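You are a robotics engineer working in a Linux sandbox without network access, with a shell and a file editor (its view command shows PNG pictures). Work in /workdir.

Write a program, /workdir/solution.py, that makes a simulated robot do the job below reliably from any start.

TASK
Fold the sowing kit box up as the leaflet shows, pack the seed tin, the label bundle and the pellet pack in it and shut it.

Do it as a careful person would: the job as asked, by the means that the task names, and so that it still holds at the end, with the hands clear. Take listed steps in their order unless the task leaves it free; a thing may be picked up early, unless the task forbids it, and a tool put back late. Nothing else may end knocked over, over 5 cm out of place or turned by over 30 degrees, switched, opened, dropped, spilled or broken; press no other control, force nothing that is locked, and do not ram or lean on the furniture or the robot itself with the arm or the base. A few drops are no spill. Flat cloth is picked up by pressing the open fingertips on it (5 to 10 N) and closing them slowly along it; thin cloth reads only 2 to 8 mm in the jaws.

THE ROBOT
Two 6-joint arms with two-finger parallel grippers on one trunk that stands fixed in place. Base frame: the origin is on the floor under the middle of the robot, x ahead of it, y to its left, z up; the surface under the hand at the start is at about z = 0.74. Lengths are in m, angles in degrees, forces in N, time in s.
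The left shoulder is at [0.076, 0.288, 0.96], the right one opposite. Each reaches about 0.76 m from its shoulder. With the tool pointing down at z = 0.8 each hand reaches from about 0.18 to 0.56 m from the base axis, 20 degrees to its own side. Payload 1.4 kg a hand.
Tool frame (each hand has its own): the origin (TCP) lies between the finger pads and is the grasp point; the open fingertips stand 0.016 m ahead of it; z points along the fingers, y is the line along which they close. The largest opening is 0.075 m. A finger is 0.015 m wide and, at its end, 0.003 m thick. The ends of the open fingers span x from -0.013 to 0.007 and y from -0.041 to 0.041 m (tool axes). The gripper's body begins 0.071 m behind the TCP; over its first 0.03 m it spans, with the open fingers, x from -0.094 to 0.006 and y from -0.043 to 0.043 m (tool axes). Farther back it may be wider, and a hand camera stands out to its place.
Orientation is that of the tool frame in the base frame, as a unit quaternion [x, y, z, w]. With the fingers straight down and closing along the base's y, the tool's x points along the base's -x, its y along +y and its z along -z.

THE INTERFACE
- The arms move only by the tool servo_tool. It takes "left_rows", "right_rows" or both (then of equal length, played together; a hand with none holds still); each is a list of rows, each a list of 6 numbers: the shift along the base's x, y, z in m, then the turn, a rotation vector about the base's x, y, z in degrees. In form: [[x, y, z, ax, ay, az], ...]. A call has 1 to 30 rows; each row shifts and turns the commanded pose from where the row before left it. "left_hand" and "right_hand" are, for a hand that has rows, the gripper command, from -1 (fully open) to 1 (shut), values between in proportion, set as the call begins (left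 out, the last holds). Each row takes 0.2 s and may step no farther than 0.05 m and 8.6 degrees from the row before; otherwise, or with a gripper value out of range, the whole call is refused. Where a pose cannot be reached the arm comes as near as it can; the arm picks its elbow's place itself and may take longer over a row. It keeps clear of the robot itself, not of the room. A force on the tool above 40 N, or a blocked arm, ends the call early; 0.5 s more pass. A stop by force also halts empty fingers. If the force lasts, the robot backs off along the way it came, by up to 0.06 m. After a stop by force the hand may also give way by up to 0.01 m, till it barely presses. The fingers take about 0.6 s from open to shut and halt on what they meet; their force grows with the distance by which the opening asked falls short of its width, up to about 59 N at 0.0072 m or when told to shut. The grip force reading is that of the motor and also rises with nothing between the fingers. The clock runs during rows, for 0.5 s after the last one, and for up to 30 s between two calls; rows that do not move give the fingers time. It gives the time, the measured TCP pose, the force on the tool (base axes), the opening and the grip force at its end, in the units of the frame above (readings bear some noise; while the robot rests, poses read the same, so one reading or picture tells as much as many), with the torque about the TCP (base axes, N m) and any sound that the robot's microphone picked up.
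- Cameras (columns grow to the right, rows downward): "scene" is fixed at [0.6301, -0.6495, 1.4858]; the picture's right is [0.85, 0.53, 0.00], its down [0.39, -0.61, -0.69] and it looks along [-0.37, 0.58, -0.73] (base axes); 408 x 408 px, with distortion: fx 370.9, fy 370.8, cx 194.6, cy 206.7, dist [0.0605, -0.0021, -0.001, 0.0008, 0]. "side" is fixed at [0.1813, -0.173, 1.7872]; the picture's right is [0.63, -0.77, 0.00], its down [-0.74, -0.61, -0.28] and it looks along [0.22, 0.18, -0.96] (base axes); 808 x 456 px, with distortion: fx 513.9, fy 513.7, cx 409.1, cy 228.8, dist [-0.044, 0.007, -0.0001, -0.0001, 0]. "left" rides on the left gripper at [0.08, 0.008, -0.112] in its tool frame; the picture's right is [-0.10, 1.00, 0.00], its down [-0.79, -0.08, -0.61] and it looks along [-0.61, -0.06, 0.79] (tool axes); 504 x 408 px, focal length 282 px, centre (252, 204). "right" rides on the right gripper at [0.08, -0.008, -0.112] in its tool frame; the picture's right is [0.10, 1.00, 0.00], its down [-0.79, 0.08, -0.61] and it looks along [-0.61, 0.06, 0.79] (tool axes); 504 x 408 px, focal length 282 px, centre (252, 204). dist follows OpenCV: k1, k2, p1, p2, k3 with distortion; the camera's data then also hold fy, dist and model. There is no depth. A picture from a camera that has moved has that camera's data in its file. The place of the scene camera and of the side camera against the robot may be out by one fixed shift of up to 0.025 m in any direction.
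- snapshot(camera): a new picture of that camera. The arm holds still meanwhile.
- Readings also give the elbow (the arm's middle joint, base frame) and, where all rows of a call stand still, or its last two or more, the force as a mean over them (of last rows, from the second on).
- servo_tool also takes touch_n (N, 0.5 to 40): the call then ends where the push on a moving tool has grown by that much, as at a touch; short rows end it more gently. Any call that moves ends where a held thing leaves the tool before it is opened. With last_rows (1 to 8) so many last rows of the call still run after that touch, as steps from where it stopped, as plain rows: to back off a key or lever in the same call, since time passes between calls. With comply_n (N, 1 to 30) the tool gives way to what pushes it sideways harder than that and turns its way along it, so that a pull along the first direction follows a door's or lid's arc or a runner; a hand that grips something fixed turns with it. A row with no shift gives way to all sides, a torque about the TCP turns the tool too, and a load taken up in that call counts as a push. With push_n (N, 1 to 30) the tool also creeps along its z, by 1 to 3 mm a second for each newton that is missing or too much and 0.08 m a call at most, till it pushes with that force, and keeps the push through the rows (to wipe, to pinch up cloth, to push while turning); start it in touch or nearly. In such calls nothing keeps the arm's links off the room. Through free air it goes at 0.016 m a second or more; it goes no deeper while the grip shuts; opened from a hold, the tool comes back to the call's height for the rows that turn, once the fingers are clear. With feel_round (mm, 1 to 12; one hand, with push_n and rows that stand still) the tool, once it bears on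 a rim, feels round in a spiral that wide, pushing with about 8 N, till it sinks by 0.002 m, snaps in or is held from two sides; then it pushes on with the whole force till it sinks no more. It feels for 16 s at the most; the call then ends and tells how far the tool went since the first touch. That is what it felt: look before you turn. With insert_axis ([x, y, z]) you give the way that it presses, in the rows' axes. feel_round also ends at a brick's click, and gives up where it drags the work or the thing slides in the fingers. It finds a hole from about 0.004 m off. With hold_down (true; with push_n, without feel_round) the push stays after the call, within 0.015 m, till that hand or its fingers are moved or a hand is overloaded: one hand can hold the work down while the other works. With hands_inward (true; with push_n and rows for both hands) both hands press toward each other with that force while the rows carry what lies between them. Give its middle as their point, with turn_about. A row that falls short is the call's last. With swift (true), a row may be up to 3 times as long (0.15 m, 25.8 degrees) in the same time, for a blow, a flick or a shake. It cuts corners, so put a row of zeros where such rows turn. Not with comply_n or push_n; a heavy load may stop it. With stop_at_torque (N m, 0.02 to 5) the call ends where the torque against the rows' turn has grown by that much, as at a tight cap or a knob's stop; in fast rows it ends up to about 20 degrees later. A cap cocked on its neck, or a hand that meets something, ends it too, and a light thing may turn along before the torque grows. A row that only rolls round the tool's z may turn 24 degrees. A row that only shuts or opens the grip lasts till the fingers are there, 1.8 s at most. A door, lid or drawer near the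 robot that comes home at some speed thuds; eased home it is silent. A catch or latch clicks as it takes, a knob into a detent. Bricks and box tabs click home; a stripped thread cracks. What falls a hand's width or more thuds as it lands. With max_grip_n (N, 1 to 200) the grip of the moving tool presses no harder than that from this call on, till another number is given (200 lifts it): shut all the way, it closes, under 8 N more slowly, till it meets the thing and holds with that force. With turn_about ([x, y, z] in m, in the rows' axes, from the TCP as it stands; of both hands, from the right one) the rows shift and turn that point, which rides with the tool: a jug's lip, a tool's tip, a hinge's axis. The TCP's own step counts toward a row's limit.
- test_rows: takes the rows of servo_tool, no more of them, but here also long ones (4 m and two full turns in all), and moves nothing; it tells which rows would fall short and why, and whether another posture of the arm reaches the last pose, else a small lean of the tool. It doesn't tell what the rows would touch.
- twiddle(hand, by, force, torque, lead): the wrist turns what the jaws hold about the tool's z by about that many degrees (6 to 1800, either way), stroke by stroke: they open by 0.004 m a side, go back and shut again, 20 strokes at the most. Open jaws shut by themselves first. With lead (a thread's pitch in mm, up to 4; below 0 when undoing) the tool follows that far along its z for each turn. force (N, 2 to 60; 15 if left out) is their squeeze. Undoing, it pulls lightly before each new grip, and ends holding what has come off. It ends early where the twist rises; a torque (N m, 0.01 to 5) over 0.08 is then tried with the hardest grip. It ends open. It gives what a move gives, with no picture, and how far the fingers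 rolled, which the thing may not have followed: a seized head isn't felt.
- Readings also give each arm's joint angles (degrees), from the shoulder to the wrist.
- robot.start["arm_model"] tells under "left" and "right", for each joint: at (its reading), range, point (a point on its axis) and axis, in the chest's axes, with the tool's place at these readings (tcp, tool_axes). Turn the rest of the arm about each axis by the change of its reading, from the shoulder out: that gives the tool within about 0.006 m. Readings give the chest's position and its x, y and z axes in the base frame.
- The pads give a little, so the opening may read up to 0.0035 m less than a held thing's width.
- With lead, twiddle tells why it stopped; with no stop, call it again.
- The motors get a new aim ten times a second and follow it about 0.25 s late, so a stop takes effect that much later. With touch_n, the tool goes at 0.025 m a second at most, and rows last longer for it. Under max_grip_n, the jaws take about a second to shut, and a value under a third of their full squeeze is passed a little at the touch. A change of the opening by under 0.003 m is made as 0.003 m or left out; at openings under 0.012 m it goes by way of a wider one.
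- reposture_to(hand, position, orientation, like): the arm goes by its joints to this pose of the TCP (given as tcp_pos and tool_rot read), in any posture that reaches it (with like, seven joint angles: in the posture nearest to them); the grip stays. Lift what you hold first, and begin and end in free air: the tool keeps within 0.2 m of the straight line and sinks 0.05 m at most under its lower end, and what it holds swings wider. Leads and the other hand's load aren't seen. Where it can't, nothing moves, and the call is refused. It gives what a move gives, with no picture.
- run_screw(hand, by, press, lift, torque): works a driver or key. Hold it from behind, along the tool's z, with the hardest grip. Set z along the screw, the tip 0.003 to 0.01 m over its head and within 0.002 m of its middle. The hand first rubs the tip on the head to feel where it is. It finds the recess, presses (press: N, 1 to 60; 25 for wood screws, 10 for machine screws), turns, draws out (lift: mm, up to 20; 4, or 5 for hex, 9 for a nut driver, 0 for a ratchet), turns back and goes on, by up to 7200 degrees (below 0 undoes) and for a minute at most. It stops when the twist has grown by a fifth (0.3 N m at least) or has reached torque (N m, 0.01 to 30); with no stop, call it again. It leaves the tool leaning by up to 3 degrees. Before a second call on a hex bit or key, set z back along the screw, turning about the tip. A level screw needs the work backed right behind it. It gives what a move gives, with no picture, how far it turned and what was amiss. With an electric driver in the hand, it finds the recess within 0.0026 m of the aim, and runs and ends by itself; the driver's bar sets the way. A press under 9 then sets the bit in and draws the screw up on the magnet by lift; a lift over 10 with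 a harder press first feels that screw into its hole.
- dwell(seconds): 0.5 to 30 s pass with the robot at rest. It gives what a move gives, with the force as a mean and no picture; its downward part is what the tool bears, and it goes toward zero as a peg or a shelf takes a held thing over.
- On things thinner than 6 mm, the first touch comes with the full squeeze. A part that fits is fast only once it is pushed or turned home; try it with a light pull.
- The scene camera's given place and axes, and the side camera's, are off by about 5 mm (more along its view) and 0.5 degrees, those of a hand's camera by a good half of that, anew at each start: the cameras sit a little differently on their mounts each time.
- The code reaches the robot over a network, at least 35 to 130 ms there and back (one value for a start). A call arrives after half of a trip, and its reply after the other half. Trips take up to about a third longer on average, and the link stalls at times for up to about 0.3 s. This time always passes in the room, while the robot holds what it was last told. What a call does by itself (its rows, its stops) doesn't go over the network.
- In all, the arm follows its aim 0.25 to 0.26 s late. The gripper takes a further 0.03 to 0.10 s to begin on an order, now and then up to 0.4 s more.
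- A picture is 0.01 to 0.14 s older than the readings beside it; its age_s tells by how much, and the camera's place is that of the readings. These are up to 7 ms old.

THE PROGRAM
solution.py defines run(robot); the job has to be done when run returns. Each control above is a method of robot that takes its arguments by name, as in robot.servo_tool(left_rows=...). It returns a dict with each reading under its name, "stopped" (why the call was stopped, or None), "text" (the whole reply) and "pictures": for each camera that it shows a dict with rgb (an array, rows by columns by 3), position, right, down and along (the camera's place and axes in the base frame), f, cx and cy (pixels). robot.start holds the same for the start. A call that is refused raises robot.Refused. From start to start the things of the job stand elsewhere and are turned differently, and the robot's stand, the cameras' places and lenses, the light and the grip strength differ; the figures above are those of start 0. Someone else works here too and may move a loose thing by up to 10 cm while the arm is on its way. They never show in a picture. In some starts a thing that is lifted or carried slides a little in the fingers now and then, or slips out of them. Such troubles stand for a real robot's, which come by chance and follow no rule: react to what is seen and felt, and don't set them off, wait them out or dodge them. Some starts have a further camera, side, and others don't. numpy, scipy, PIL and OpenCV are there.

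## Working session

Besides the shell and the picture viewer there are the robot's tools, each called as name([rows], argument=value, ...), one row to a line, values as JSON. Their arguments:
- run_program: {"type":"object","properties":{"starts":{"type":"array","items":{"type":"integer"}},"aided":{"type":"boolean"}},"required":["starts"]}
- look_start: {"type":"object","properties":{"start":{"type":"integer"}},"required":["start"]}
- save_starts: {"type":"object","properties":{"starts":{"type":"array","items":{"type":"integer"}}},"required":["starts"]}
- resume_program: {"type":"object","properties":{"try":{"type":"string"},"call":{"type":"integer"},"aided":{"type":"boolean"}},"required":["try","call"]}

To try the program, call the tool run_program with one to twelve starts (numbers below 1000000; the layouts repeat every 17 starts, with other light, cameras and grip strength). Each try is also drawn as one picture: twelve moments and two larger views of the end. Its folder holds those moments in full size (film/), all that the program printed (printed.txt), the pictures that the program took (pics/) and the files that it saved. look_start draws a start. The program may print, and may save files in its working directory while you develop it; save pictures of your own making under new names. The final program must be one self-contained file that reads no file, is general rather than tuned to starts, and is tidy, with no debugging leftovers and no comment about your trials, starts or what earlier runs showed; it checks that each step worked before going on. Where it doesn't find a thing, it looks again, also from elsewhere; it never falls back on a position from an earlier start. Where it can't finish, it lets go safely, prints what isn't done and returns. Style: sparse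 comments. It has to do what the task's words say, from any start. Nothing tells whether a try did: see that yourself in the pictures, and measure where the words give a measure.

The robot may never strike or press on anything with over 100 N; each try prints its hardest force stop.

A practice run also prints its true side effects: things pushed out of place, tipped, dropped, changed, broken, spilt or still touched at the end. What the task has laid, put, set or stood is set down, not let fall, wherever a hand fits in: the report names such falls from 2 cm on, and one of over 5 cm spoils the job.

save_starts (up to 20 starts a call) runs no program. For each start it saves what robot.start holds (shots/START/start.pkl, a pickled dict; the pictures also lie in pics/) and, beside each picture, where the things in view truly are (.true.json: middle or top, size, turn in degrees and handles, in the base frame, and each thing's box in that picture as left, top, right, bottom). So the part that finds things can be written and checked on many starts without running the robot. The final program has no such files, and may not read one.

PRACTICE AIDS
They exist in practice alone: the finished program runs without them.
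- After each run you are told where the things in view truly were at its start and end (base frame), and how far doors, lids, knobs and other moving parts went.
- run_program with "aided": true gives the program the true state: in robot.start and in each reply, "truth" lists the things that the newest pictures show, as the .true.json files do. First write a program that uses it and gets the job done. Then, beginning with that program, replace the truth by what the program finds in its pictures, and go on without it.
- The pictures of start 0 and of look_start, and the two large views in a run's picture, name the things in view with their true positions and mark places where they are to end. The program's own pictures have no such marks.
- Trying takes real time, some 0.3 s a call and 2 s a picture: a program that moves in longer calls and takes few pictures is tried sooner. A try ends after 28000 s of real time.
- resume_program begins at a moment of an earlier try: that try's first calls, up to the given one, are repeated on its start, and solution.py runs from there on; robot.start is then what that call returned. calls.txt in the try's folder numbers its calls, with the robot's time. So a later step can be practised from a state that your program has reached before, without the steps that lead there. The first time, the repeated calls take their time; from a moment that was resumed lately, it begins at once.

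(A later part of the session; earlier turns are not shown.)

```bash
cd /workdir && cat src/f_two.py
```

```text
    def stances(self, hand, spots, states, press):
        """Ways to press on the card with shut fingers, the best first: quality, joints, place, axes and corner."""
        places = self.box.world(np.c_[spots, np.full(len(spots), CARD)])
        q, margin = ik(hand, places[:, None] - apply(UPRIGHT, LOWEST), UPRIGHT)
        spot, i = np.nonzero((margin > 7) & (self.on_table(places) > 0.015)[:, None])
        q = q[spot, i]
        room = np.minimum(np.minimum(margin[spot, i] - 4, 20), self.rooms(hand, q, 0, raised(states)))
        quality = room - 0.3 * spot - 8 * (1 + UPRIGHT[i, 2, 2]) - np.maximum(press - most_press(hand, q, LOWEST[i]), 0)
        best = np.argsort(np.where(room > 3, -quality, np.inf))[:min((room > 3).sum(), 300)]
        return quality[best], q[best], places[spot[best]], UPRIGHT[i[best]], LOWEST[i[best]]

    def pair(self, works, spots, states, press, push, what):
        """The best way for one hand to work while the other holds against its push.
        Works are (room, cost, hand, joints, aimed joints, width, result)."""
        best, result, holds = -np.inf, None, {}
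        works = [(room, cost + self.whim(), *rest) for room, cost, *rest in works]
        for room, cost, hand, q, aims, width, value in sorted(works, key=lambda w: w[1] - worth(w[0]))[:120]:
            other = OTHER[hand]
            if worth(room) - cost <= best:
                break
            if other not in holds:
                quality, joints, *stance = self.stances(other, spots, states, press)
                aimed = pressing(other, *stance, press, -0.65 * push * (1, 1, 0))
                holds[other] = np.minimum(quality, joint_room(aimed) + 4), arm_spheres(other, joints, 0), arm_spheres(other, aimed, 0), stance
            quality, spheres, aimed, (places, R, corners) = holds[other]
            middle = fk(hand, q)[0].mean(0)
            twist = np.abs(np.cross(middle - places, push)[:, 2])
            crossed = np.maximum(SIDE[hand] * (places[:, 1] - middle[1]) + 0.04, 0)
            merit = 0.4 * quality - 240 * np.maximum(twist - 0.25, 0) ** 2 - 100 * crossed - 8 - cost
            k = np.flatnonzero(worth(room) + merit > best)
            if len(k):
                way = np.vstack([q, *[moved(hand, q[n], 0.06 * EZ) for n in (0, len(q) // 2)]])
                gap = np.minimum(sphere_gap(arm_spheres(hand, way, width), spheres[k]).min(0) - 0.012,
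                                 sphere_gap(arm_spheres(hand, aims, width), aimed[k]).min(0) + 0.002)
                total = worth(np.minimum(500 * gap, room)) + merit[k]
                if total.max() > best:
                    best, i = total.max(), k[np.argmax(total)]
                    result = value, (other, places[i], R[i], corners[i], press), best
        if result is None:
            raise OutOfReach(f'no way to reach {what} with both hands')
        return result

    def hold(self, hand, place, R, point, press):
        arms = self.arms
        self.travel(hand, solve(hand, place + 0.07 * EZ, R, point), 0)
        lead = arms.settle(hand, place + 0.008 * EZ, R, point, 0.003)
        arms.move(hand, solve(hand, place + lead, R, point, -3 * EZ), step=0.004)
        place = np.r_[arms.point(hand, point)[:2], place[2]]
        arms.move(hand, pressing(hand, place, R, point, press), step=0.012)
        self.holder = hand, place, R, point, press
        self.held_at = arms.point(hand, point)

    def let_go(self):
        if not self.holder:
            return
        hand, place, R, point, _ = self.holder
        self.holder = None
        place = np.r_[self.arms.point(hand, point)[:2], place[2]]
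        self.arms.move(hand, [solve(hand, place + h * EZ, R, point) for h in (0, 0.02, 0.07)], step=0.02)

    def slid(self):
        hand, _, _, point, _ = self.holder
        return (self.arms.point(hand, point) - self.held_at) * (1, 1, 0)

    def bear(self, hand, path, push, width=None, share=0.65, **options):
        """Moves the working hand while the holding one takes up its push."""
        other, place, R, corner, press = self.holder
        paths = {hand: path, other: [pressing(other, place, R, corner, press, -share * push * (1, 1, 0))]}
        self.arms.run(paths, None if width is None else {hand: width}, **{'step': 0.012, **options})

    def follow(self, hand, places, R, point, forces, widths=None, limit=14, stride=0.008, **options):
        """Leads a point of the tool along places on the box, a stride ahead of where it has got to."""
        arms = self.arms
        way = np.r_[0, np.cumsum(np.linalg.norm(np.diff(places, axis=0), axis=1))]
        lead, felt, goal, stuck = np.zeros(6), forces[0], 0, 0
        for _ in range(int(2 * way[-1] / stride) + 6):
            aim = solve(hand, places[goal] + self.slid(), R[goal], point[goal], forces[goal]) + lead
            self.bear(hand, [aim], felt, None if widths is None else widths[goal], **options)
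            here, felt = arms.point(hand, point[goal]) - self.slid(), arms.force(hand, point[goal])
            at = np.argmin(np.linalg.norm(places - here, axis=1))
            say('      err', goal, at, fmt((places[goal] - here) @ self.box.axes * 1e3, 0), 'slid', fmt(self.slid() @ self.box.axes * 1e3, 0), 'ff', fmt(forces[goal] @ self.box.axes), 'felt', fmt(felt @ self.box.axes))
            stuck += np.linalg.norm(felt) > limit or -felt[2] > most_press(hand, arms.joints(hand), point[goal]) - 1
            if way[at] > way[-1] - 0.0015 or stuck > 1:
                break
            if not stuck:
                lead += 0.75 * (solve(hand, places[goal] + self.slid(), R[goal], point[goal]) - arms.joints(hand))
                goal = min(np.searchsorted(way, way[at] + stride), len(way) - 1)
        return at

    def touching(self, box, name, spot, R, shape):
        """Where the tool must be to touch the outer face of a panel with its nose over a spot; and the point that touches."""
        _, crease, out, outline = PANELS[name]
        axes, t = box.frames()[name]
        local = axes.T @ R
        p = np.r_[spot, 0] - local @ shape[0]
        points = p[:, None] + shape @ np.swapaxes(local, 1, 2)
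        over = ((points[..., :2] > outline.min(0) - 0.007) & (points[..., :2] < outline.max(0) + 0.007)).all(-1)
        depth = np.where(over, points[..., 2], -1)
        p[:, 2] -= depth.max(1)
        weight = np.exp((depth - depth.max(1, keepdims=True)) / 0.0005)
        return p @ axes.T + t, (weight @ shape) / weight.sum(1, keepdims=True)

    def pushing(self, box, creases, place):
        """The force at a place that holds these creases as the box has them."""
        levers = [np.cross(axis, place - point) for point, axis in map(box.hinge, creases)]
        moments = [self.box.spring(n, box.angles[n]) for n in creases]
        return np.linalg.lstsq(np.r_[levers, 0.006 * np.eye(3)], np.r_[moments, 0, 0, 0], rcond=None)[0]

    def take_hold(self, stance):
        self.park(OTHER[stance[0]])
        self.hold(*stance)

    def push(self, name, states, spot, spots, press=20, limit=14, tilts=(0, 15, 30, 42)):
        """Pushes a panel through these states with shut fingers."""
        box, arms = self.box, self.arms
        angles = vec(*[s.angles[name] for s in states])
        way = box.hinge(name)[1][2]
        turns = (0, 0.45, 0.8) if abs(way) > 0.5 else (0,)
        azimuth, tilt, spin, turn = grid(range(0, 360, 45), tilts, range(0, 360, 30), turns)
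        shape, works = finger_points(0), []
        for hand in HANDS:
            keep = np.arange(len(spin))
            score = np.full(len(spin), 20.0)
            cost = 0.08 * tilt
            joints = np.zeros((len(spin), 6, 6))
            for k, n in enumerate(np.linspace(0, len(states) - 1, 6).round().astype(int)):
                R = leaning(azimuth[keep], tilt[keep], spin[keep] + way * turn[keep] * angles[n])
                p, point = self.touching(states[n], name, spot, R, shape)
                joints[keep, k], margin = ik(hand, p, R)
                ok = margin > 4
                keep, margin, point = keep[ok], margin[ok], point[ok]
                room = self.rooms(hand, joints[keep, k], 0, states[n].slabs([name]), tip=-1)
                score[keep] = np.minimum(score[keep], np.minimum(margin, room))
                stand_off = apply(R[ok], point - NOSE) @ states[n].frames()[name][0][:, 2]
                cost[keep] += (140 if k < 4 else 50) * np.maximum(stand_off - 0.008, 0)
                keep = keep[score[keep] > 2]
            works += [(score[i], cost[i], hand, joints[i], joints[i], 0, (hand, i)) for i in keep]
        middle = states[len(states) // 2]
        place = middle.frames()[name][0] @ np.r_[spot, 0] + middle.frames()[name][1]
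        (hand, i), stance, _ = self.pair(works, spots, states[::len(states) // 4], press, self.pushing(middle, [name], place), 'the ' + name)
        say(name, hand, azimuth[i], tilt[i], spin[i], turn[i], 'hold', stance[0], fmt(box.local(stance[1]) * 1e3), fmt(-stance[2][:, 2], 2))
        R = leaning(azimuth[i], tilt[i], spin[i] + way * turn[i] * angles)
        p, point = map(np.concatenate, zip(*[self.touching(s, name, spot, r[None], shape) for s, r in zip(states, R)]))
        places = p + apply(R, point)
        say('   contact', fmt(np.linalg.norm(point - NOSE, axis=1)[::6] * 1e3, 0), fmt([1e3 * (r @ (c - NOSE)) @ s.frames()[name][0][:, 2] for r, c, s in zip(R, point, states)][::6], 0))
        forces = [0.8 * self.pushing(s, [name], c) for s, c in zip(states, places)]
        self.take_hold(stance)
        start = places[0] - 0.016 * states[0].frames()[name][0][:, 2]
        self.travel(hand, solve(hand, start + 0.05 * EZ, R[0], point[0]), 0)
        arms.move(hand, solve(hand, start, R[0], point[0]), step=0.015)
        self.follow(hand, places, R, point, forces, limit=limit)
        back = np.flatnonzero(angles > rest_after(angles[-1]) - 35)[::-4]
        path = [solve(hand, places[k], R[k], point[k]) for k in back]
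        last = back[-1]
        away = places[last] - 0.008 * states[last].frames()[name][0][:, 2]
        arms.move(hand, path + [solve(hand, away + h * EZ, R[last], point[last]) for h in (0, 0.05)], step=0.02)

    def fold_ear(self, name, bend, spots):
        box = self.box
        side, crease, out, _ = PANELS[name]
        spot = vec(np.sign(crease[0]) * 0.099, crease[1] + 0.044 * out[1])
        states = [box.bent({name: a, side: np.interp(a, (0, 40, 150), (box.angles[side], min(box.angles[side], 81), min(box.angles[side], 81) - 4))}) for a in np.linspace(box.angles[name], bend, 49)]
        self.push(name, states, spot, spots)
        self.box = box.bent({name: rest_after(bend)})

    def right_side(self, name, spots):
        """Pushes a side in till its ears stand on the base."""
        box = self.box
        states = [box.bent({name: a}) for a in np.linspace(min(box.angles[name], 85), 107, 13)]
        self.push(name, states, vec(np.sign(PANELS[name][1][0]) * 0.118, 0), spots, 14, 8, (0, 15, 30))
        self.righted.add(name)
        self.box = box.bent({name: 90})

    def astride_works(self, out, states, places, rolls, points, widths, forces, skip, cost=0.0):
        """The ways to lead a finger along places with the jaws across a crease."""
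        works = []
        for hand, flip, lean in itertools.product(HANDS, (1, -1), range(-40, 41, 10)):
            R, point = self.astride_tool(out, rolls, points, flip, lean)
            q, margin = ik(hand, places - apply(R, point), R)
            if margin.min() > 3:
                aims = solve(hand, places, R, point, forces)
                room = min(self.rooms(hand, a, w, s.slabs(skip)) for a, w, s in zip(q, widths, states))
                room = min(room, margin.min(), joint_room(aims).min() + 4, 500 * trunk_gap(arm_spheres(hand, aims, WIDE)).min() + 4, 20)
                works.append((room, 0.15 * abs(lean) + cost, hand, q, aims, np.mean(widths), (hand, flip, lean, q)))
        return works

    def astride_tool(self, out, rolls, points, flip, lean):
        corner = low_corner(self.box.axes @ astride(out, 0, lean, flip))
        return self.box.axes @ astride(out, rolls, lean, flip), points * (1, flip, 1) + corner * EX

    def edge_path(self, name, states, spot, rolls, widths, bites):
        """How the outer finger carries a flap by its edge through these states, its tip so far below that edge."""
        _, crease, out, _ = PANELS[name]
        frames = [s.frames()[name] for s in states]
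        edge = edge_of(name) + spot * np.cross(out, EZ)
        edges, radial = vec(*[t + R @ edge for R, t in frames]), vec(*[R @ out for R, _ in frames])
        slope = wrap(np.degrees(np.arctan2(radial[:, 2], radial @ self.box.axes @ out)) - 90) + 90
        floor = TABLE + np.where(self.on_table(edges) < -0.01, -0.007, 0.004)
        bites = np.minimum(bites, np.where(slope < 90, (edges[:, 2] - floor) / cosd(rolls), 1))
        down = np.where((slope > 90 + rolls)[:, None], radial, rot(self.box.hinge(name)[1], rolls) @ EZ)
        return edges - bites[:, None] * down, np.c_[0 * widths, widths / 2, 0 * widths + TIP], edges, radial

    def wall_path(self, name, angles, spot, last_roll):
        states = [self.box.bent({name: a}) for a in angles]
        rolls, widths = np.interp(angles, (3, 17, 50, 130), (-16, -10, -10, last_roll)), np.interp(angles, (3, 17, 45, 90), (0.06, 0.05, 0.05, 0.02))
        places, points, edges, radial = self.edge_path(name, states, spot, rolls, widths, np.interp(angles, (80, 130), (0.015, 0.008)))
        forces = vec(*[0.8 * self.pushing(s, [name], p) for s, p in zip(states, edges)])
        return states, places, rolls, points, widths, forces - np.interp(angles, (20, 55), (4.5, 0))[:, None] * radial

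    def fold_over(self, name, bend, spots, holds, seconds=0):
        """Bends a flap whose edge is off the table right over, so that it springs back to upright."""
        arms, out = self.arms, PANELS[name][2]
        works = []
        for spot, last_roll in itertools.product(spots, (-25, -10, 10)):
            path = self.wall_path(name, np.linspace(self.box.angles[name], bend, 7), spot, last_roll)
            found = self.astride_works(out, *path, self.box.flat() + [name], 0.05 * abs(last_roll + 10) + 40 * abs(spot - spots[0]))
            works += [(*w[:6], (*w[6], spot, last_roll)) for w in found]
        (hand, flip, lean, q, spot, last_roll), stance, _ = self.pair(works, holds, path[0], 16, path[5][1], 'the ' + name)
        say(name, hand, flip, lean, spot, last_roll, 'hold', stance[0], fmt(self.box.local(stance[1]) * 1e3), fmt(-stance[2][:, 2] @ self.box.axes, 2))
        self.take_hold(stance)
        angles = np.linspace(self.box.angles[name], bend, 61)
        states, places, rolls, points, widths, forces = self.wall_path(name, angles, spot, last_roll)
        R, point = self.astride_tool(out, rolls, points, flip, lean)
        self.come_to(hand, places[0] + 0.01 * self.box.axes @ out, R[0], point[0], widths[0])
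        at = self.follow(hand, places, R, point, forces, widths, limit=27)
        if seconds:
            arms.call('dwell', seconds=seconds)
        back = np.flatnonzero((angles > min(rest_after(angles[at]) - 15, angles[at] - 8)) & (angles <= angles[at]))[::-4]
        self.leave(hand, places[back], R[back], point[back], 0.04)
        self.box = self.box.bent({name: max(rest_after(angles[at]), self.box.angles[name])})

    def come_to(self, hand, place, R, point, width):
        self.travel(hand, solve(hand, place + self.slid() + 0.06 * EZ, R, point), width)
        self.arms.settle(hand, place + self.slid(), R, point, 0.003)

    def leave(self, hand, places, R, point, width=None):
        path = [solve(hand, p + self.slid(), r, c) for p, r, c in zip(places, R, point)]
        self.bear(hand, path + [solve(hand, places[-1] + self.slid() + 0.055 * EZ, R[-1], point[-1])], np.zeros(3), width, step=0.02)

    def front(self, wall, over):
        top = np.interp(over, (0, 55, 120, 180), (0, 10, 68, 85))
        return self.box.but(front_wall=wall, wall_top=top, inner_wall=over - top)

    def raise_front(self, holds):
        arms, angles = self.arms, self.box.angles
        first, begun = angles['front wall'], angles['wall top'] + angles['inner wall']
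        wall = np.linspace(first, 92, 61)
        states = [self.front(a, np.interp(a, (first, first + 12, 92), (begun, max(begun, 42), max(begun, 58)))) for a in wall]
        rolls, widths = 0 * wall - 25, 0 * wall + 0.04
        places, points, edges, _ = self.edge_path('inner wall', states, 0, rolls, widths, np.interp(wall, (40, 70), (0.026, 0.018)))
        forces = vec(*[0.8 * self.pushing(s, FRONT, p) for s, p in zip(states, edges)])
        path = [a[::10] for a in (states, places, rolls, points, widths, forces)]
        (hand, flip, lean, q), stance, _ = self.pair(self.astride_works(-EY, *path, FRONT), holds, path[0], 14, forces[30], 'the front wall')
        say('front', hand, flip, lean, 'hold', stance[0], fmt(self.box.local(stance[1]) * 1e3), fmt(-stance[2][:, 2] @ self.box.axes, 2))
        self.take_hold(stance)
        R, point = self.astride_tool(-EY, rolls, points, flip, lean)
        self.come_to(hand, places[0] - 0.012 * self.box.axes[:, 1], R[0], point[0], 0.04)
        at = self.follow(hand, places, R, point, forces, widths, limit=9, stride=0.012)
        back = np.arange(at, min(at - 1, 14), -4)
        self.leave(hand, places[back], R[back], point[back])
        self.box, self.righted = self.front(rest_after(wall[at]), 25), set()

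    def roll_path(self):
        """The inner fingertip bears on the inner wall while the outer finger comes to back the front wall.
        A wall that is curled already is first pushed upright by the outer finger."""
        angles, axes = self.box.angles, self.box.axes
        first, begun = angles['front wall'], angles['wall top'] + angles['inner wall']
        curled = begun > 75
        bent = min(begun, 125) if curled else max(begun + 22, 50)
        over = np.r_[np.interp(range(30), (18, 29), (min(begun, bent), bent)), np.linspace(bent, 150, 32)[1:]]
        wall = np.interp(over, (55, 85, 125, 145), (91, 85, 85, 89))
        wall[:30] = np.linspace(first, wall[29], 30)
        rolls = np.interp(over, (100, 150), (-25, 0))
        states = [self.front(a, b) for a, b in zip(wall, over)]
        places = self.on_panel(states, 'inner wall', np.interp(over, (50, 150), (-0.15, -0.17)))
        jaws = axes @ astride(-EY, rolls, 0, 1)
        outside = np.stack([self.on_panel(states, 'front wall', 0 * wall + y) for y in np.linspace(-0.08, -0.1255, 24)], 1)
        spans = (outside - places[:, None]) @ jaws
        widths = np.where(spans[..., 2] < 0.003, spans[..., 1], 0).max(1)
        inward = np.interp(range(61), (0, 22, 31, 45, 60), (0.5, 5 if curled else 1.8, 5, 3.5, 2.5))
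        press = np.interp(over - over[0], (0, 25, 50), (0, 4, 7.5)) * np.interp(over, (90, 150), (1, 0.55))
        forces = np.c_[0 * over, inward, -press] @ axes.T
        if curled:
            tips = self.on_panel(states, 'front wall', 0 * wall - 0.115)
            share = np.interp(range(61), (29, 40), (1, 0))
            places += share[:, None] * (tips - WIDE * jaws[..., 1] - places)
            widths += share * (WIDE - widths)
        else:
            widths = np.maximum(widths, np.interp(over, (90, 135), (0.056, 0.03), right=0))
        points = np.c_[0 * widths, -widths / 2 - np.interp(over, (60, 120), (0.003, 0)), 0 * widths + TIP]
        return (states, places, rolls, points, widths, forces), over

    def roll_front(self, holds):
        """Rolls the wall over the ears, squeezes it shut and rocks it, lightly held, till its tabs drop into their slots."""
        arms, box = self.arms, self.box
        whole, over = self.roll_path()
        _, places, rolls, points, widths, forces = whole
        rocked = self.front(90, 180), box.world(vec(0, -0.078, 0.022)), 20, TIP * EZ, 0.02, -6 * EZ
        path = [np.array([*a[::10], last]) for a, last in zip(whole, rocked)]
        works = [(w[0], 4 * w[1], *w[2:]) for w in self.astride_works(-EY, *path, FRONT + ['left front ear', 'right front ear', 'base'])]
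        (hand, flip, lean, q), stance, total = self.pair(works, holds, path[0], 14, path[5][3], 'the front wall')
        say('roll', round(total, 1), hand, flip, lean, 'hold', stance[0], fmt(self.box.local(stance[1]) * 1e3), fmt(-stance[2][:, 2] @ self.box.axes, 2))
        self.take_hold(stance)
        arms.clicks, self.righted = 0, set()
        R, point = self.astride_tool(-EY, rolls, points, flip, lean)
        self.come_to(hand, places[0] - 0.014 * box.axes[:, 1] + 0.004 * EZ, R[0], point[0], widths[0])
        at = self.follow(hand, places, R, point, forces, widths, limit=18, max_grip_n=22)
        if over[at] < 108:
            back = np.arange(at, -1, -5)
            self.leave(hand, places[back], R[back], point[back], WIDE)
            return
        place = box.world(vec(0, -0.0732, np.clip(arms.point(hand, NOSE)[2] - TABLE, 0.017, 0.022))) + self.slid()
        self.bear(hand, [solve(hand, place, R[-1], NOSE, -2 * EZ)] * 5, np.zeros(3), 0, max_grip_n=50)
        squeezed = arms.jaws(hand, 0, 50)
        say('  squeezed', round(squeezed * 1e3, 1))
        if 0.004 < squeezed < 0.025:
            self.rock(hand)
        place, axes = arms.point(hand, NOSE), arms.pose(hand)[1]
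        arms.move(hand, [solve(hand, place, axes, NOSE)] * 3, 0.06, max_grip_n=200)
        arms.move(hand, solve(hand, place + 0.07 * EZ, rot(box.hinge('front wall')[1], -10) @ R[-1], NOSE), step=0.015)
        self.box = box.but(front_wall=90, wall_top=75, inner_wall=104)

    def rock(self, hand):
        """Leans the jaws inward with the rolled wall in them, which draws its inner half down."""
        arms, axis, pivot = self.arms, self.box.hinge('front wall')[1], NOSE - 0.017 * EZ
        place, R = arms.point(hand, pivot), arms.pose(hand)[1]
        arms.jaws(hand, 0, 32)
        for roll in (5, 10, 15, 20, 24, 28):
            self.bear(hand, [solve(hand, place, rot(axis, roll) @ R, pivot, -min(roll / 1.5, 8) * EZ)] * 2, np.zeros(3))
            if arms.clicks > 1:
                break
        arms.move(hand, solve(hand, place, rot(axis, roll) @ R, pivot, -2 * EZ))
        arms.move(hand, arms.aimed(hand), arms.width(hand) + 0.005, max_grip_n=200)

    def seat_front(self):
        """Presses on top of the rolled wall, so that its tabs click home."""
        if self.attempt > 1:
            self.roll_front(INSIDE)
        for x in (0, -0.045, 0.045):
            if self.arms.clicks < 2:
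                self.let_go()
                self.press_wall(self.box.world(vec(x, -0.072, 0.052)))
        self.box = self.box.but(front_wall=90, wall_top=81, inner_wall=98)

    def press_wall(self, place):
        box, options = self.box, []
        for hand, azimuth, tilt, spin in itertools.product(HANDS, range(0, 360, 45), (0, 10, 20), (90, 270)):
            R = box.axes @ leaning(azimuth, tilt, spin)
            q, margin = ik(hand, place - R @ NOSE, R)
            keywords = dict(width=0, other=arm_spheres(OTHER[hand], PARK[OTHER[hand]], WIDE))
            options.append((0.3 * tilt + max(25 - most_press(hand, q, NOSE), 0), hand, q[None], margin, keywords, (hand, R)))
        hand, R = self.choose(options, 'the top of the front wall')
        self.take_hold((hand, place, R, NOSE, 6))
        for press in (12, 19, 26):
            self.arms.move(hand, pressing(hand, self.holder[1], R, NOSE, press), step=0.012)

    def overhang(self, name):
        return -self.on_table(self.box.world(edge_of(name)))

    def lift_edge(self, name, spots):
        """One fingertip pins the card at a crease while the other catches the flap's edge and rolls it up."""
        arms, box = self.arms, self.box
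        _, crease, out, _ = PANELS[name]
        inset, reach = 0.003, reach_of(name)
        width, span = reach + inset + 0.012, reach * cosd(box.angles[name]) - 0.005
        parked = {h: arm_spheres(OTHER[h], PARK[OTHER[h]], WIDE) for h in HANDS}
        if -0.013 < self.overhang(name) < 0.004:
            raise OutOfReach(f'the {name} ends at the edge of the table')

        def pad(R, flip, opening, share=1.0):
            return vec(low_corner(R), -flip * (opening / 2 + 0.001) * (2 * share - 1), TIP)

        options = []
        for hand, flip, lean, spot, top in itertools.product(HANDS, (1, -1), range(-28, 29, 7), spots, (55, 48, 42)):
            place = box.world(crease + spot * np.cross(out, EZ) - inset * out + CARD / 2 * EZ)
            R = box.axes @ astride(out, np.linspace(-3, top, 4), lean, flip)
            point = pad(R[0], flip, width)
            q, margin = ik(hand, place - R @ point, R)
            if margin.min() > 2 and self.on_table(place) > 0.016:
                aims = pressing(hand, place, R, point, 20)
                margin = min(margin.min(), joint_room(aims).min() + 3, 500 * trunk_gap(arm_spheres(hand, aims, WIDE)).min())
                weak = max(19 - most_press(hand, q[0], point), 0)
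                cost = lean ** 2 / 40 + 30 * abs(spot - spots[0]) + 1.5 * weak + (55 - top) ** 2 / 30
                keywords = dict(width=width, slabs=box.slabs(box.flat() + [name]), other=parked[hand])
                options.append((cost, hand, q, margin + 7 * (margin > 3), keywords, (hand, flip, lean, top, place)))
        hand, flip, lean, top, place = self.choose(options, 'the ' + name)
        say('lift', name, hand, flip, lean, top, fmt(box.local(place) * 1e3))
        axis, R = box.hinge(name)[1], box.axes @ astride(out, -2.6, lean, flip)

        def at(place, roll, opening, press, share=1.0):
            axes, point = rot(axis, roll) @ R, pad(R, flip, opening, share)
            return pressing(hand, place + axes @ (point - pad(R, flip, opening)), axes, point, press)

        def anchor():
            return arms.point(hand, pad(R, flip, arms.width(hand)))

        self.park(OTHER[hand])
        self.travel(hand, at(place + 0.06 * EZ, 0, width, 0), width)
        lead = arms.settle(hand, place + 0.008 * EZ, R, pad(R, flip, width))
        arms.move(hand, at(place + lead, 0, width, 2), step=0.004)
        arms.move(hand, at(np.r_[anchor()[:2], place[2]], 0, width, 19, 0.6), step=0.012)
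        place = np.r_[anchor()[:2], place[2]] + 0.004 * box.axes @ out
        arms.move(hand, [at(place, 0, span, 19, 0.7)] * 3, span, step=0.003, max_grip_n=26)
        say('  closed', round(arms.width(hand) * 1e3, 1), round(arms.reading[hand + '_grip_force']), 'asked', round(span * 1e3, 1))
        arms.move(hand, [at(anchor(), 0, span, 19, 0.85)] * 3, 0, max_grip_n=15)
        held = arms.width(hand)
        say('  shut', round(held * 1e3, 1), round(arms.reading[hand + '_grip_force']))
        place, roll = anchor(), (top + 3) * (held > span - 0.009)
        arms.move(hand, [at(place, a, held, 19) for a in np.linspace(0, roll, 14)[1:]])
        say('  rolled', round(arms.width(hand) * 1e3, 1), round(arms.reading[hand + '_grip_force']))
        arms.move(hand, at(anchor(), roll, held, 5), min(arms.width(hand) + 0.004, WIDE), step=0.012, max_grip_n=200)
        arms.move(hand, [at(anchor(), roll, width, 3)] * 2, width)
        place = anchor() - 0.004 * box.axes @ out
        arms.move(hand, [at(place + h * EZ, roll * share, width, 0) for h, share in ((0.006, 1), (0.012, 0.6), (0.03, 0.2), (0.07, 0))])
        self.box = box.bent({name: 17})
```

```bash
cd /workdir && cat src/g_lid.py src/i_look.py
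```

```text
    def drags(self, hand, spots, states):
        """Ways to lead a fingertip along with a spot of the card while the box moves through these states."""
        R, corner = UPRIGHT, LOWEST
        found = []
        for spot in spots:
            keep, room, joints = np.arange(len(R)), np.full(len(R), 20.0), np.zeros((len(R), len(states), 6))
            places = vec(*[box.world(vec(*spot, CARD)) for box in states])
            places += SLIP * (places - places.mean(0))
            for k, box in enumerate(states):
                axes = rot(EZ, box.yaw - states[0].yaw) @ R[keep]
                joints[keep, k], margin = ik(hand, places[k] - apply(axes, corner[keep]), axes)
                keep, margin = keep[margin > 6], margin[margin > 6]
                room[keep] = np.minimum.reduce([room[keep], margin - 3, self.rooms(hand, joints[keep, k], 0, raised([box]))])
                keep = keep[room[keep] > 2]
            found += [(worth(room[i]) - 8 * (1 + R[i, 2, 2]), joints[i], places, R[i], corner[i]) for i in keep]
        return sorted(found, key=lambda f: -f[0])[:150]

    def shift(self, goal, spots, press=8):
        """Slides the box toward a pose under a fingertip of each hand. The fingertips slip a little on the way."""
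        arms, box = self.arms, self.box
        way = vec(goal.x - box.x, goal.y - box.y, wrap(goal.yaw - box.yaw))
        way /= np.ceil((np.linalg.norm(way[:2]) + 0.002 * abs(way[2])) / 0.13 + 1e-6)
        states = [Box(*(vec(box.x, box.y, box.yaw) + t * way), box.angles) for t in np.linspace(0, 1, 4)]
        left, right = found = [self.drags(h, spots, states) for h in HANDS]
        if not left or not right:
            raise OutOfReach('no way to slide the box')
        spheres = [arm_spheres(h, vec(*[f[1] for f in fs]), 0) for h, fs in zip(HANDS, found)]
        gaps = np.min([sphere_gap(spheres[0][:, k], spheres[1][:, k]) for k in range(4)], axis=0)
        span = cdist([f[2][0] for f in left], [f[2][0] for f in right])
        score = worth(500 * gaps - 8) + vec(*[f[0] for f in left])[:, None] + [f[0] for f in right] + 60 * np.minimum(span, 0.2)
        score[span < 0.09] = -np.inf
        if score.max() == -np.inf:
            raise OutOfReach('no way to slide the box')
        chosen = {h: fs[i][2:] for h, fs, i in zip(HANDS, found, np.unravel_index(np.argmax(score), score.shape))}
        say('shift', round(score.max(), 1), fmt(way * (1e3, 1e3, 1), 0), *[f'{h} {fmt(box.local(c[0][0]) * 1e3, 0)} {fmt(-c[1][:, 2], 2)}' for h, c in chosen.items()])
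        for hand in HANDS:
            self.park(hand)
        turns, paths, ends = rot(EZ, np.linspace(0, way[2], 4)), {}, {}
        for hand, (places, R, corner) in chosen.items():
            self.hold(hand, places[0], R, corner, press)
            places = places + (self.held_at - places[0]) * (1, 1, 0)
            heading = unit(np.gradient(places, axis=0) + 1e-9)
            paths[hand] = solve(hand, places, turns @ R, corner, press * (0.35 * heading - EZ))
            ends[hand] = places[-1] + 0.002 * heading[-1]
        arms.run(paths, step=0.013)
        for _ in range(3):
            short = {h: (ends[h] - arms.point(h, corner)) * (1, 1, 0) for h, (_, _, corner) in chosen.items()}
            if max(map(np.linalg.norm, short.values())) < 0.004:
                break
            arms.run({h: [moved(h, arms.aimed(h), short[h])] for h in HANDS})
        self.box, self.holder = states[-1], None
        places = {h: np.r_[arms.point(h, corner)[:2], TABLE + CARD] for h, (_, _, corner) in chosen.items()}
        arms.run({h: [solve(h, places[h] + z * EZ, turns[-1] @ R, corner) for z in (0, 0.02, 0.07)] for h, (_, R, corner) in chosen.items()}, step=0.02)

    def nose_works(self, outward, places, forces, states, skip, tilts, hands=HANDS):
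        """The ways to lead shut fingers along places with the hand leant outward."""
        swing, tilt, spin = grid((-30, -15, 0, 15, 30), tilts, range(0, 360, 30))
        R, works = self.box.axes @ leaning(outward + swing, tilt, spin), []
        for hand in hands:
            q, margin = ik(hand, places[:, None] - R @ NOSE, R)
            for i in np.flatnonzero(margin.min(0) > 4):
                aims = solve(hand, places, R[i], NOSE, forces)
                room = min(min(self.rooms(hand, a, 0, s.slabs(skip)) for a, s in zip(q[:, i], states)), margin[:, i].min(), joint_room(aims).min() + 4, 20)
                cost = 0.1 * abs(swing[i]) + 0.3 * abs(tilt[i] - tilts[0]) + 5 * max(-R[i, 2, 0], 0)
                works.append((room, cost, hand, q[:, i], aims, 0, (hand, R[i], q[:, i])))
        return works

    def on_panel(self, states, name, ys):
        return vec(*[s.frames()[name][0] @ (0, y, 0) + s.frames()[name][1] for s, y in zip(states, ys)])

    def push_lid(self, states, places, forces, holds):
        path = [a[::10] for a in (places, forces, states)]
        works = self.nose_works(90, *path, ['back wall', 'lid', 'lid flap'], (58, 50, 66))
        (hand, R, q), stance, score = self.pair(works, holds, path[2], 12, forces[-1], 'the lid')
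        say('lid', round(score, 1), hand, fmt(-R[:, 2] @ self.box.axes, 2), fmt(R[:, 0] @ self.box.axes, 2), 'hold', stance[0], fmt(self.box.local(stance[1]) * 1e3), fmt(-stance[2][:, 2] @ self.box.axes, 2))
        self.take_hold(stance)
        behind = self.box.axes[:, 1]
        clear = max(behind @ (self.on_panel(states[:1], 'lid flap', [0.31])[0] - places[0]), 0) + 0.008
        self.travel(hand, solve(hand, places[0] + clear * behind + 0.04 * EZ, R, NOSE), 0)
        self.arms.move(hand, solve(hand, places[0] + clear * behind, R, NOSE), step=0.02)
        self.arms.settle(hand, places[0] + 0.01 * behind, R, NOSE, 0.003)
        axes, points = np.tile(R, (len(places), 1, 1)), np.tile(NOSE, (len(places), 1))
        self.follow(hand, places[:61], axes, points, forces, limit=10, stride=0.025)
        at = self.follow(hand, places[60:], axes, points, forces[60:], limit=11, stride=0.009)
        return hand, R, at

    def lift_lid(self, holds):
        """Carries the lid up by its flap, so that it stays off the table."""
        arms, angles = self.arms, self.box.angles
        total = np.linspace(angles['back wall'] + angles['lid'], 63, 61)
        states = [self.box.but(back_wall=0.53 * a, lid=0.47 * a) for a in total]
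        places = self.on_panel(states, 'lid flap', 0 * total + 0.286)
        rolls, widths = np.minimum(angles['lid flap'] - 88 + total, 18), 0 * total + 0.003
        points, forces = np.tile(TIP * EZ, (61, 1)), np.c_[0 * total, -sind(total), cosd(total)] @ self.box.axes.T
        path = [a[::10] for a in (states, places, rolls, points, widths + 0.02, forces)]
        (hand, flip, lean, q), stance, score = self.pair(self.astride_works(EY, *path, ['lid', 'lid flap']), holds, path[0], 10, forces[30], 'the lid')
        say('lid', round(score, 1), hand, flip, lean, 'hold', stance[0], fmt(self.box.local(stance[1]) * 1e3), fmt(-stance[2][:, 2] @ self.box.axes, 2))
        self.take_hold(stance)
        R, point = self.astride_tool(EY, rolls, points, flip, lean)
        self.travel(hand, solve(hand, places[0] - 0.07 * R[0][:, 2], R[0], point[0]), 0.03)
        arms.settle(hand, places[0], R[0], point[0], 0.003)
        say('jaws', arms.jaws(hand, 0, 14))
        at = self.follow(hand, places, R, point, forces, limit=9, stride=0.03)
        back = np.arange(at, min(at - 1, 13), -6)
        self.bear(hand, [solve(hand, places[k], R[k], point[k]) for k in back], np.zeros(3), step=0.025)
        arms.jaws(hand, 0.04)
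        k = back[-1]
        arms.move(hand, solve(hand, places[k] - 0.07 * R[k][:, 2], R[k], point[k]))
        self.box = self.box.but(back_wall=7, lid=14)

    def raise_back(self, holds):
        """Gets under the lid, goes down it to its crease and pushes the back wall up against the ears."""
        angles, t = self.box.angles, np.linspace(0, 3, 91)
        wall = np.interp(t, (0, 1, 1.5, 2, 3), (angles['back wall'], 26, 10, 6, 93))
        lid = np.interp(t, (0, 1, 1.5, 2, 2.4), (angles['lid'], 44, 60, 57, 29))
        states = [self.box.but(back_wall=a, lid=b) for a, b in zip(wall, lid)]
        places = self.on_panel(states, 'lid', np.interp(t, (1, 2), (0.25, 0.1275))) - np.interp(t, (0, 0.5), (0.012, 0))[:, None] * EZ
        places[60:] = self.on_panel(states[60:], 'back wall', np.interp(wall[60:], (6, 40, 70), (0.127, 0.124, 0.117)))
        places[:, 2] = np.maximum(places[:, 2], TABLE + 0.005)
        forces = vec(*[0.8 * self.pushing(s, ['back wall' if k >= 60 else 'lid'], p) for k, (s, p) in enumerate(zip(states, places))])
        forces[45:60] = np.linspace(forces[45], forces[60], 15)
        forces[57:72] -= 2.5 * self.box.axes[:, 1]
        hand, R, at = self.push_lid(states, places, forces, holds)
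        back = vec(*[self.box.world((0, y, z)) for y, z in ((0.1, 0.04), (0.14, 0.035), (0.19, 0.06), (0.22, 0.1))])
        self.bear(hand, solve(hand, back, R, NOSE), np.zeros(3), step=0.025)
        self.box = self.box.but(back_wall=34, lid=24)

    def shut_lid(self):
        """One hand's open fingers hold the back wall up and the lid half down; the other tucks the flap in."""
        arms, box = self.arms, self.box
        angles, behind, width = box.angles, box.axes[:, 1], 0.048
        t = np.linspace(0, 1, 41)
        wall, lid = np.interp(t, (0, 0.8), (angles['back wall'], 91)), np.interp(t, (0, 0.8, 1), (angles['lid'], max(angles['lid'], 46), 60))
        rising = [box.but(back_wall=a, lid=b) for a, b in zip(wall, lid)]
        places, rolls = self.on_panel(rising, 'lid', 0 * t + 0.164), np.interp(lid, (46, 62), (-57, -44))
        forces = np.interp(t, (0, 0.8), (1, 4.5))[:, None] * -behind - np.interp(t, (0.4, 1), (0, 2))[:, None] * EZ
        tucking = [box.but(back_wall=87, lid=a, lid_flap=b) for a, b in zip(64 + 6 * t, np.interp(t, (0, 1), (angles['lid flap'], 106)))]
        spots = self.on_panel(tucking, 'lid flap', 0 * t + 0.293) - 0.002 * vec(*[s.frames()['lid flap'][0][:, 2] for s in tucking])
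        pushes = vec(*[0.8 * self.pushing(s, ['lid flap'], p) for s, p in zip(tucking, spots)])
        stop = box.world(vec(0, -0.08, 0.036))
        upper, lower = np.tile((0, -width / 2 - 0.0015, TIP), (41, 1)), vec(0, width / 2 + 0.0015, TIP)
        backs = self.astride_works(EY, *[a[::10] for a in (rising, places, rolls, upper, 0 * t + width, 2 * forces)], list(PANELS))
        fronts = self.nose_works(270, np.r_[[stop], spots[::10]], np.r_[[6 * behind], pushes[::10]], rising[:1] + tucking[::10], list(PANELS), (52, 45, 58))
        options = [(worth(a[0]) + worth(b[0]) - a[1] - b[1], a[6], b[6]) for a in backs for b in fronts if a[2] != b[2] and min(a[0], b[0]) > 0]
        if not options:
            raise OutOfReach('no way to reach the lid with both hands')
        score, (hand, flip, lean, _), (other, axes, _) = max(options, key=lambda o: o[0])
        say('shut', round(score, 1), hand, flip, lean, other, fmt(-axes[:, 2] @ box.axes, 2), fmt(axes[:, 0] @ box.axes, 2))
        R, point = self.astride_tool(EY, rolls, upper, flip, lean)
        self.park(hand)
        self.travel(other, solve(other, stop - 0.03 * behind + 0.04 * EZ, axes, NOSE), 0)
        lead = arms.settle(other, stop - 0.006 * behind, axes, NOSE, 0.002)
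        self.holder, self.held_at = (other, stop + lead, axes, NOSE, 0), stop
        self.travel(hand, solve(hand, places[0] + 0.08 * behind + 0.04 * EZ, R[0], point[0]), width)
        arms.move(hand, solve(hand, places[0] + 0.05 * behind, R[0], point[0]), step=0.02)
        arms.settle(hand, places[0] + 0.012 * behind, R[0], point[0], 0.002)
        self.follow(hand, places, R, point, forces, limit=11, stride=0.012, share=1.0)
        tool, tip = self.astride_tool(EY, rolls[-1], lower, flip, lean)
        place, shift = arms.point(hand, tip), self.slid()
        self.bear(hand, [solve(hand, place, tool, tip, -3 * EZ)], np.zeros(3))
        start = spots[0] + 0.012 * EZ - 0.008 * behind
        arms.move(other, [solve(other, p + shift, axes, NOSE) for p in (stop - 0.04 * behind, start - 0.04 * behind)], step=0.02)
        self.holder, self.held_at = (hand, place, tool, tip, 3), place - shift
        arms.settle(other, start + self.slid(), axes, NOSE, 0.003)
        self.follow(other, spots, np.tile(axes, (41, 1, 1)), np.tile(NOSE, (41, 1)), pushes, limit=16, stride=0.009, share=1.0)
        here = arms.point(other, NOSE)
        lead = arms.aimed(other) - solve(other, here, axes, NOSE)

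        def closing(roll, force):
            (tool, low), (_, high) = (self.astride_tool(EY, roll, p, flip, lean) for p in (lower, upper[0]))
            return solve(hand, place + tool @ (high - low), tool, high, force)

        for roll, press, sink in ((-38, 6, 0.007), (-32, 8, 0.014), (-27, 9, 0.021)):
            arms.run({hand: [closing(roll, -press * EZ - 4 * behind)], other: [solve(other, here - sink * EZ, axes, NOSE) + lead]}, step=0.008)
        here = arms.point(other, NOSE)
        top = box.world(vec(0, -0.05, 0.053)) + self.slid()
        arms.run({hand: [closing(-25, -9 * EZ - behind)], other: [solve(other, here + d, axes, NOSE) for d in (0 * EZ, -0.015 * behind + 0.003 * EZ, -0.02 * behind + 0.05 * EZ)]}, step=0.015)
        arms.move(other, solve(other, top + 0.05 * EZ, axes, NOSE), step=0.015)
        for press in (1, 4, 8):
            arms.move(other, solve(other, top, axes, NOSE, -press * EZ), step=0.012)
        self.holder = None
        tool, tip = self.astride_tool(EY, -20, lower, flip, lean)
        arms.move(hand, [solve(hand, place + d, tool, tip) for d in (0 * EZ, 0.01 * behind + 0.01 * EZ, 0.02 * behind + 0.08 * EZ)])
        arms.move(other, [solve(other, top + z * EZ, axes, NOSE) for z in (0, 0.02, 0.08)], step=0.012)
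        self.box = box.but(back_wall=88, lid=94, lid_flap=86, left_lid_wing=92, right_lid_wing=92)

    def view(self, hand, target, azimuth, elevation, distance, heading=0, width=0):
        """Takes a picture of a place from about this direction."""
        swing, rise, share, spin = grid((0, -15, 15, -30, 30), (0, -8, 8, 16), (1, 0.9, 0.8, 0.7), range(-45, 46, 15))
        frame = leaning(azimuth + swing, 90 - elevation - rise, heading + spin)
        R = frame @ rot(EY, 21)
        q, margin = ik(hand, target - frame[..., 2] * (distance * share)[:, None] - R @ self.eyes.mounts[hand][0], R)
        cost = 0.15 * np.abs(swing) + 0.4 * np.abs(rise) + 40 * (1 - share) + 0.1 * np.abs(spin)
        keywords = dict(width=WIDE, slabs=self.box.slabs(), tip=-0.1)
        q = self.choose([(c, hand, a[None], m + 8 * (m > 6), keywords, a) for c, a, m in zip(cost, q, margin)], 'a viewpoint')
        self.travel(hand, q, width, rest=2)
        return self.eyes.take(hand)

    def note_items(self, views, names=SIZES):
        """Notes where things are seen, and forgets those in whose place bare table shows."""

        def allowed(place):
            return self.on_table(place) > -0.04 and self.leaflet.gap(np.r_[place, 0][None]) > 0

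        for name in names:
            seen = self.eyes.spot(views, name, self.box, allowed)
            if seen:
                self.items[name] = seen
            elif name in self.items and not self.packed(name):
                top = self.items[name].points()[16:]
                if any(sample(v.table.astype('f4'), v.project((top + top.mean(0)) / 2)).mean() > 0.8 for v in views):
                    del self.items[name]

    def survey(self):
        """Finds the blank, the errors of arms and cameras, the table, the leaflet and the things."""
        eyes, views = self.eyes, []
        for hand in HANDS:
            self.park(OTHER[hand])
            y = 0.04 + 0.2 * SIDE[hand]
            first = View(hand, self.arms.robot.start['pictures'][hand], eyes.mounts[hand], WIDE, np.zeros(2, 'f4'))
            views += [self.view(hand, vec(0.44, y, TABLE), 180, 65, 0.45, 0, WIDE), self.view(hand, vec(0.56, y, TABLE), 180, 55, 0.52, 0, WIDE)]
            eyes.sight_fingers(views[-2:] + [first])
            views += [self.view(hand, vec(0.4, y + d, TABLE), 180, 82, 0.4, heading) for d, heading in ((0.08, 80), (-0.08, -80))]
        for view in views:
            eyes.place(view)
        self.box, score = eyes.locate(views[::4] + views[2::4], self.box, (0.16, 0.3), 180, 0.02)
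        say('locate', round(score, 2))
        self.park('left')
        views.append(self.view('right', self.box.world(vec(0, 0.02, 0)), -110, 55, 0.42, 45))
        self.box = eyes.calibrate(views[:4] + views[:3:-1], self.box)
        self.table = find_table(views, self.box)
        self.leaflet = find_leaflet(views) or self.leaflet
        self.note_items(views)
        self.home = self.homes()[0]

    def homes(self):
        """Poses in which both hands get at all of the box, and no flap ends just at the table's edge."""
        yaw, y = (0, -0.04) if abs(self.box.yaw) < 90 else (180, 0.06)
        xs = np.arange(0.1, 0.45, 0.002)
        near = xs[np.argmax(self.on_table(np.c_[xs, 0 * xs + y]) > 0)]
        x = max(near + 0.154, 0.385) if near < 0.264 else max(near + 0.1, 0.372)
        return [Box(x + dx, y + dy, yaw + turn) for dx, dy, turn in ((0, 0, 0), (0, 0.03, 0), (-0.012, -0.02, 0), (0, 0, 10), (0, 0, -10))]

    def calibrate(self):
        """Refines the errors of arms and cameras where the work is done."""
        views = []
        for hand in HANDS:
            self.park(OTHER[hand])
            middle = self.box.world(vec(0, 0.06, 0)) + 0.08 * SIDE[hand] * EY
            for azimuth, elevation, distance, heading in ((180, 70, 0.38, 0), (100, 55, 0.3, -70), (-110, 65, 0.3, 70), (150, 80, 0.27, 0)):
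                views.append(self.view(hand, middle, SIDE[hand] * azimuth, elevation, distance, SIDE[hand] * heading))
        self.box, self.calibrated = self.eyes.calibrate(views, self.box), True

    def look(self, changed=(), loose=()):
        """Finds the box, these creases and the things anew."""
        self.let_go()
        self.taken = None
        names = list(changed) + list(loose) or list(PANELS)
        corners = np.vstack([self.box.corners(n) for c in names for n in family(c)])
        target = (corners.min(0) + corners.max(0)) / 2
        views = []
        for hand in sorted(HANDS, key=lambda h: self.arms.pose(h)[0][2]):
            views.append(self.view(hand, target, 125 * SIDE[hand], 52, 0.4))
        self.box = self.eyes.track(views, self.box, list(changed), list(loose))
        self.note_items(views)

    def search(self, name):
        """Looks all over the table for a thing."""
        for hand, x, y, heading in (('right', 0.5, -0.2, 0), ('right', 0.4, -0.25, 80), ('right', 0.62, -0.15, -40), ('right', 0.35, -0.1, -80),
                                    ('left', 0.45, 0.2, 0), ('left', 0.4, 0.35, 80), ('left', 0.55, 0.05, -60)):
            self.park(OTHER[hand])
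            self.note_items([self.view(hand, vec(x, y, TABLE), 180, 90 - 70 * (x - 0.2), 0.45, heading)])
            if name in self.items:
                return
```

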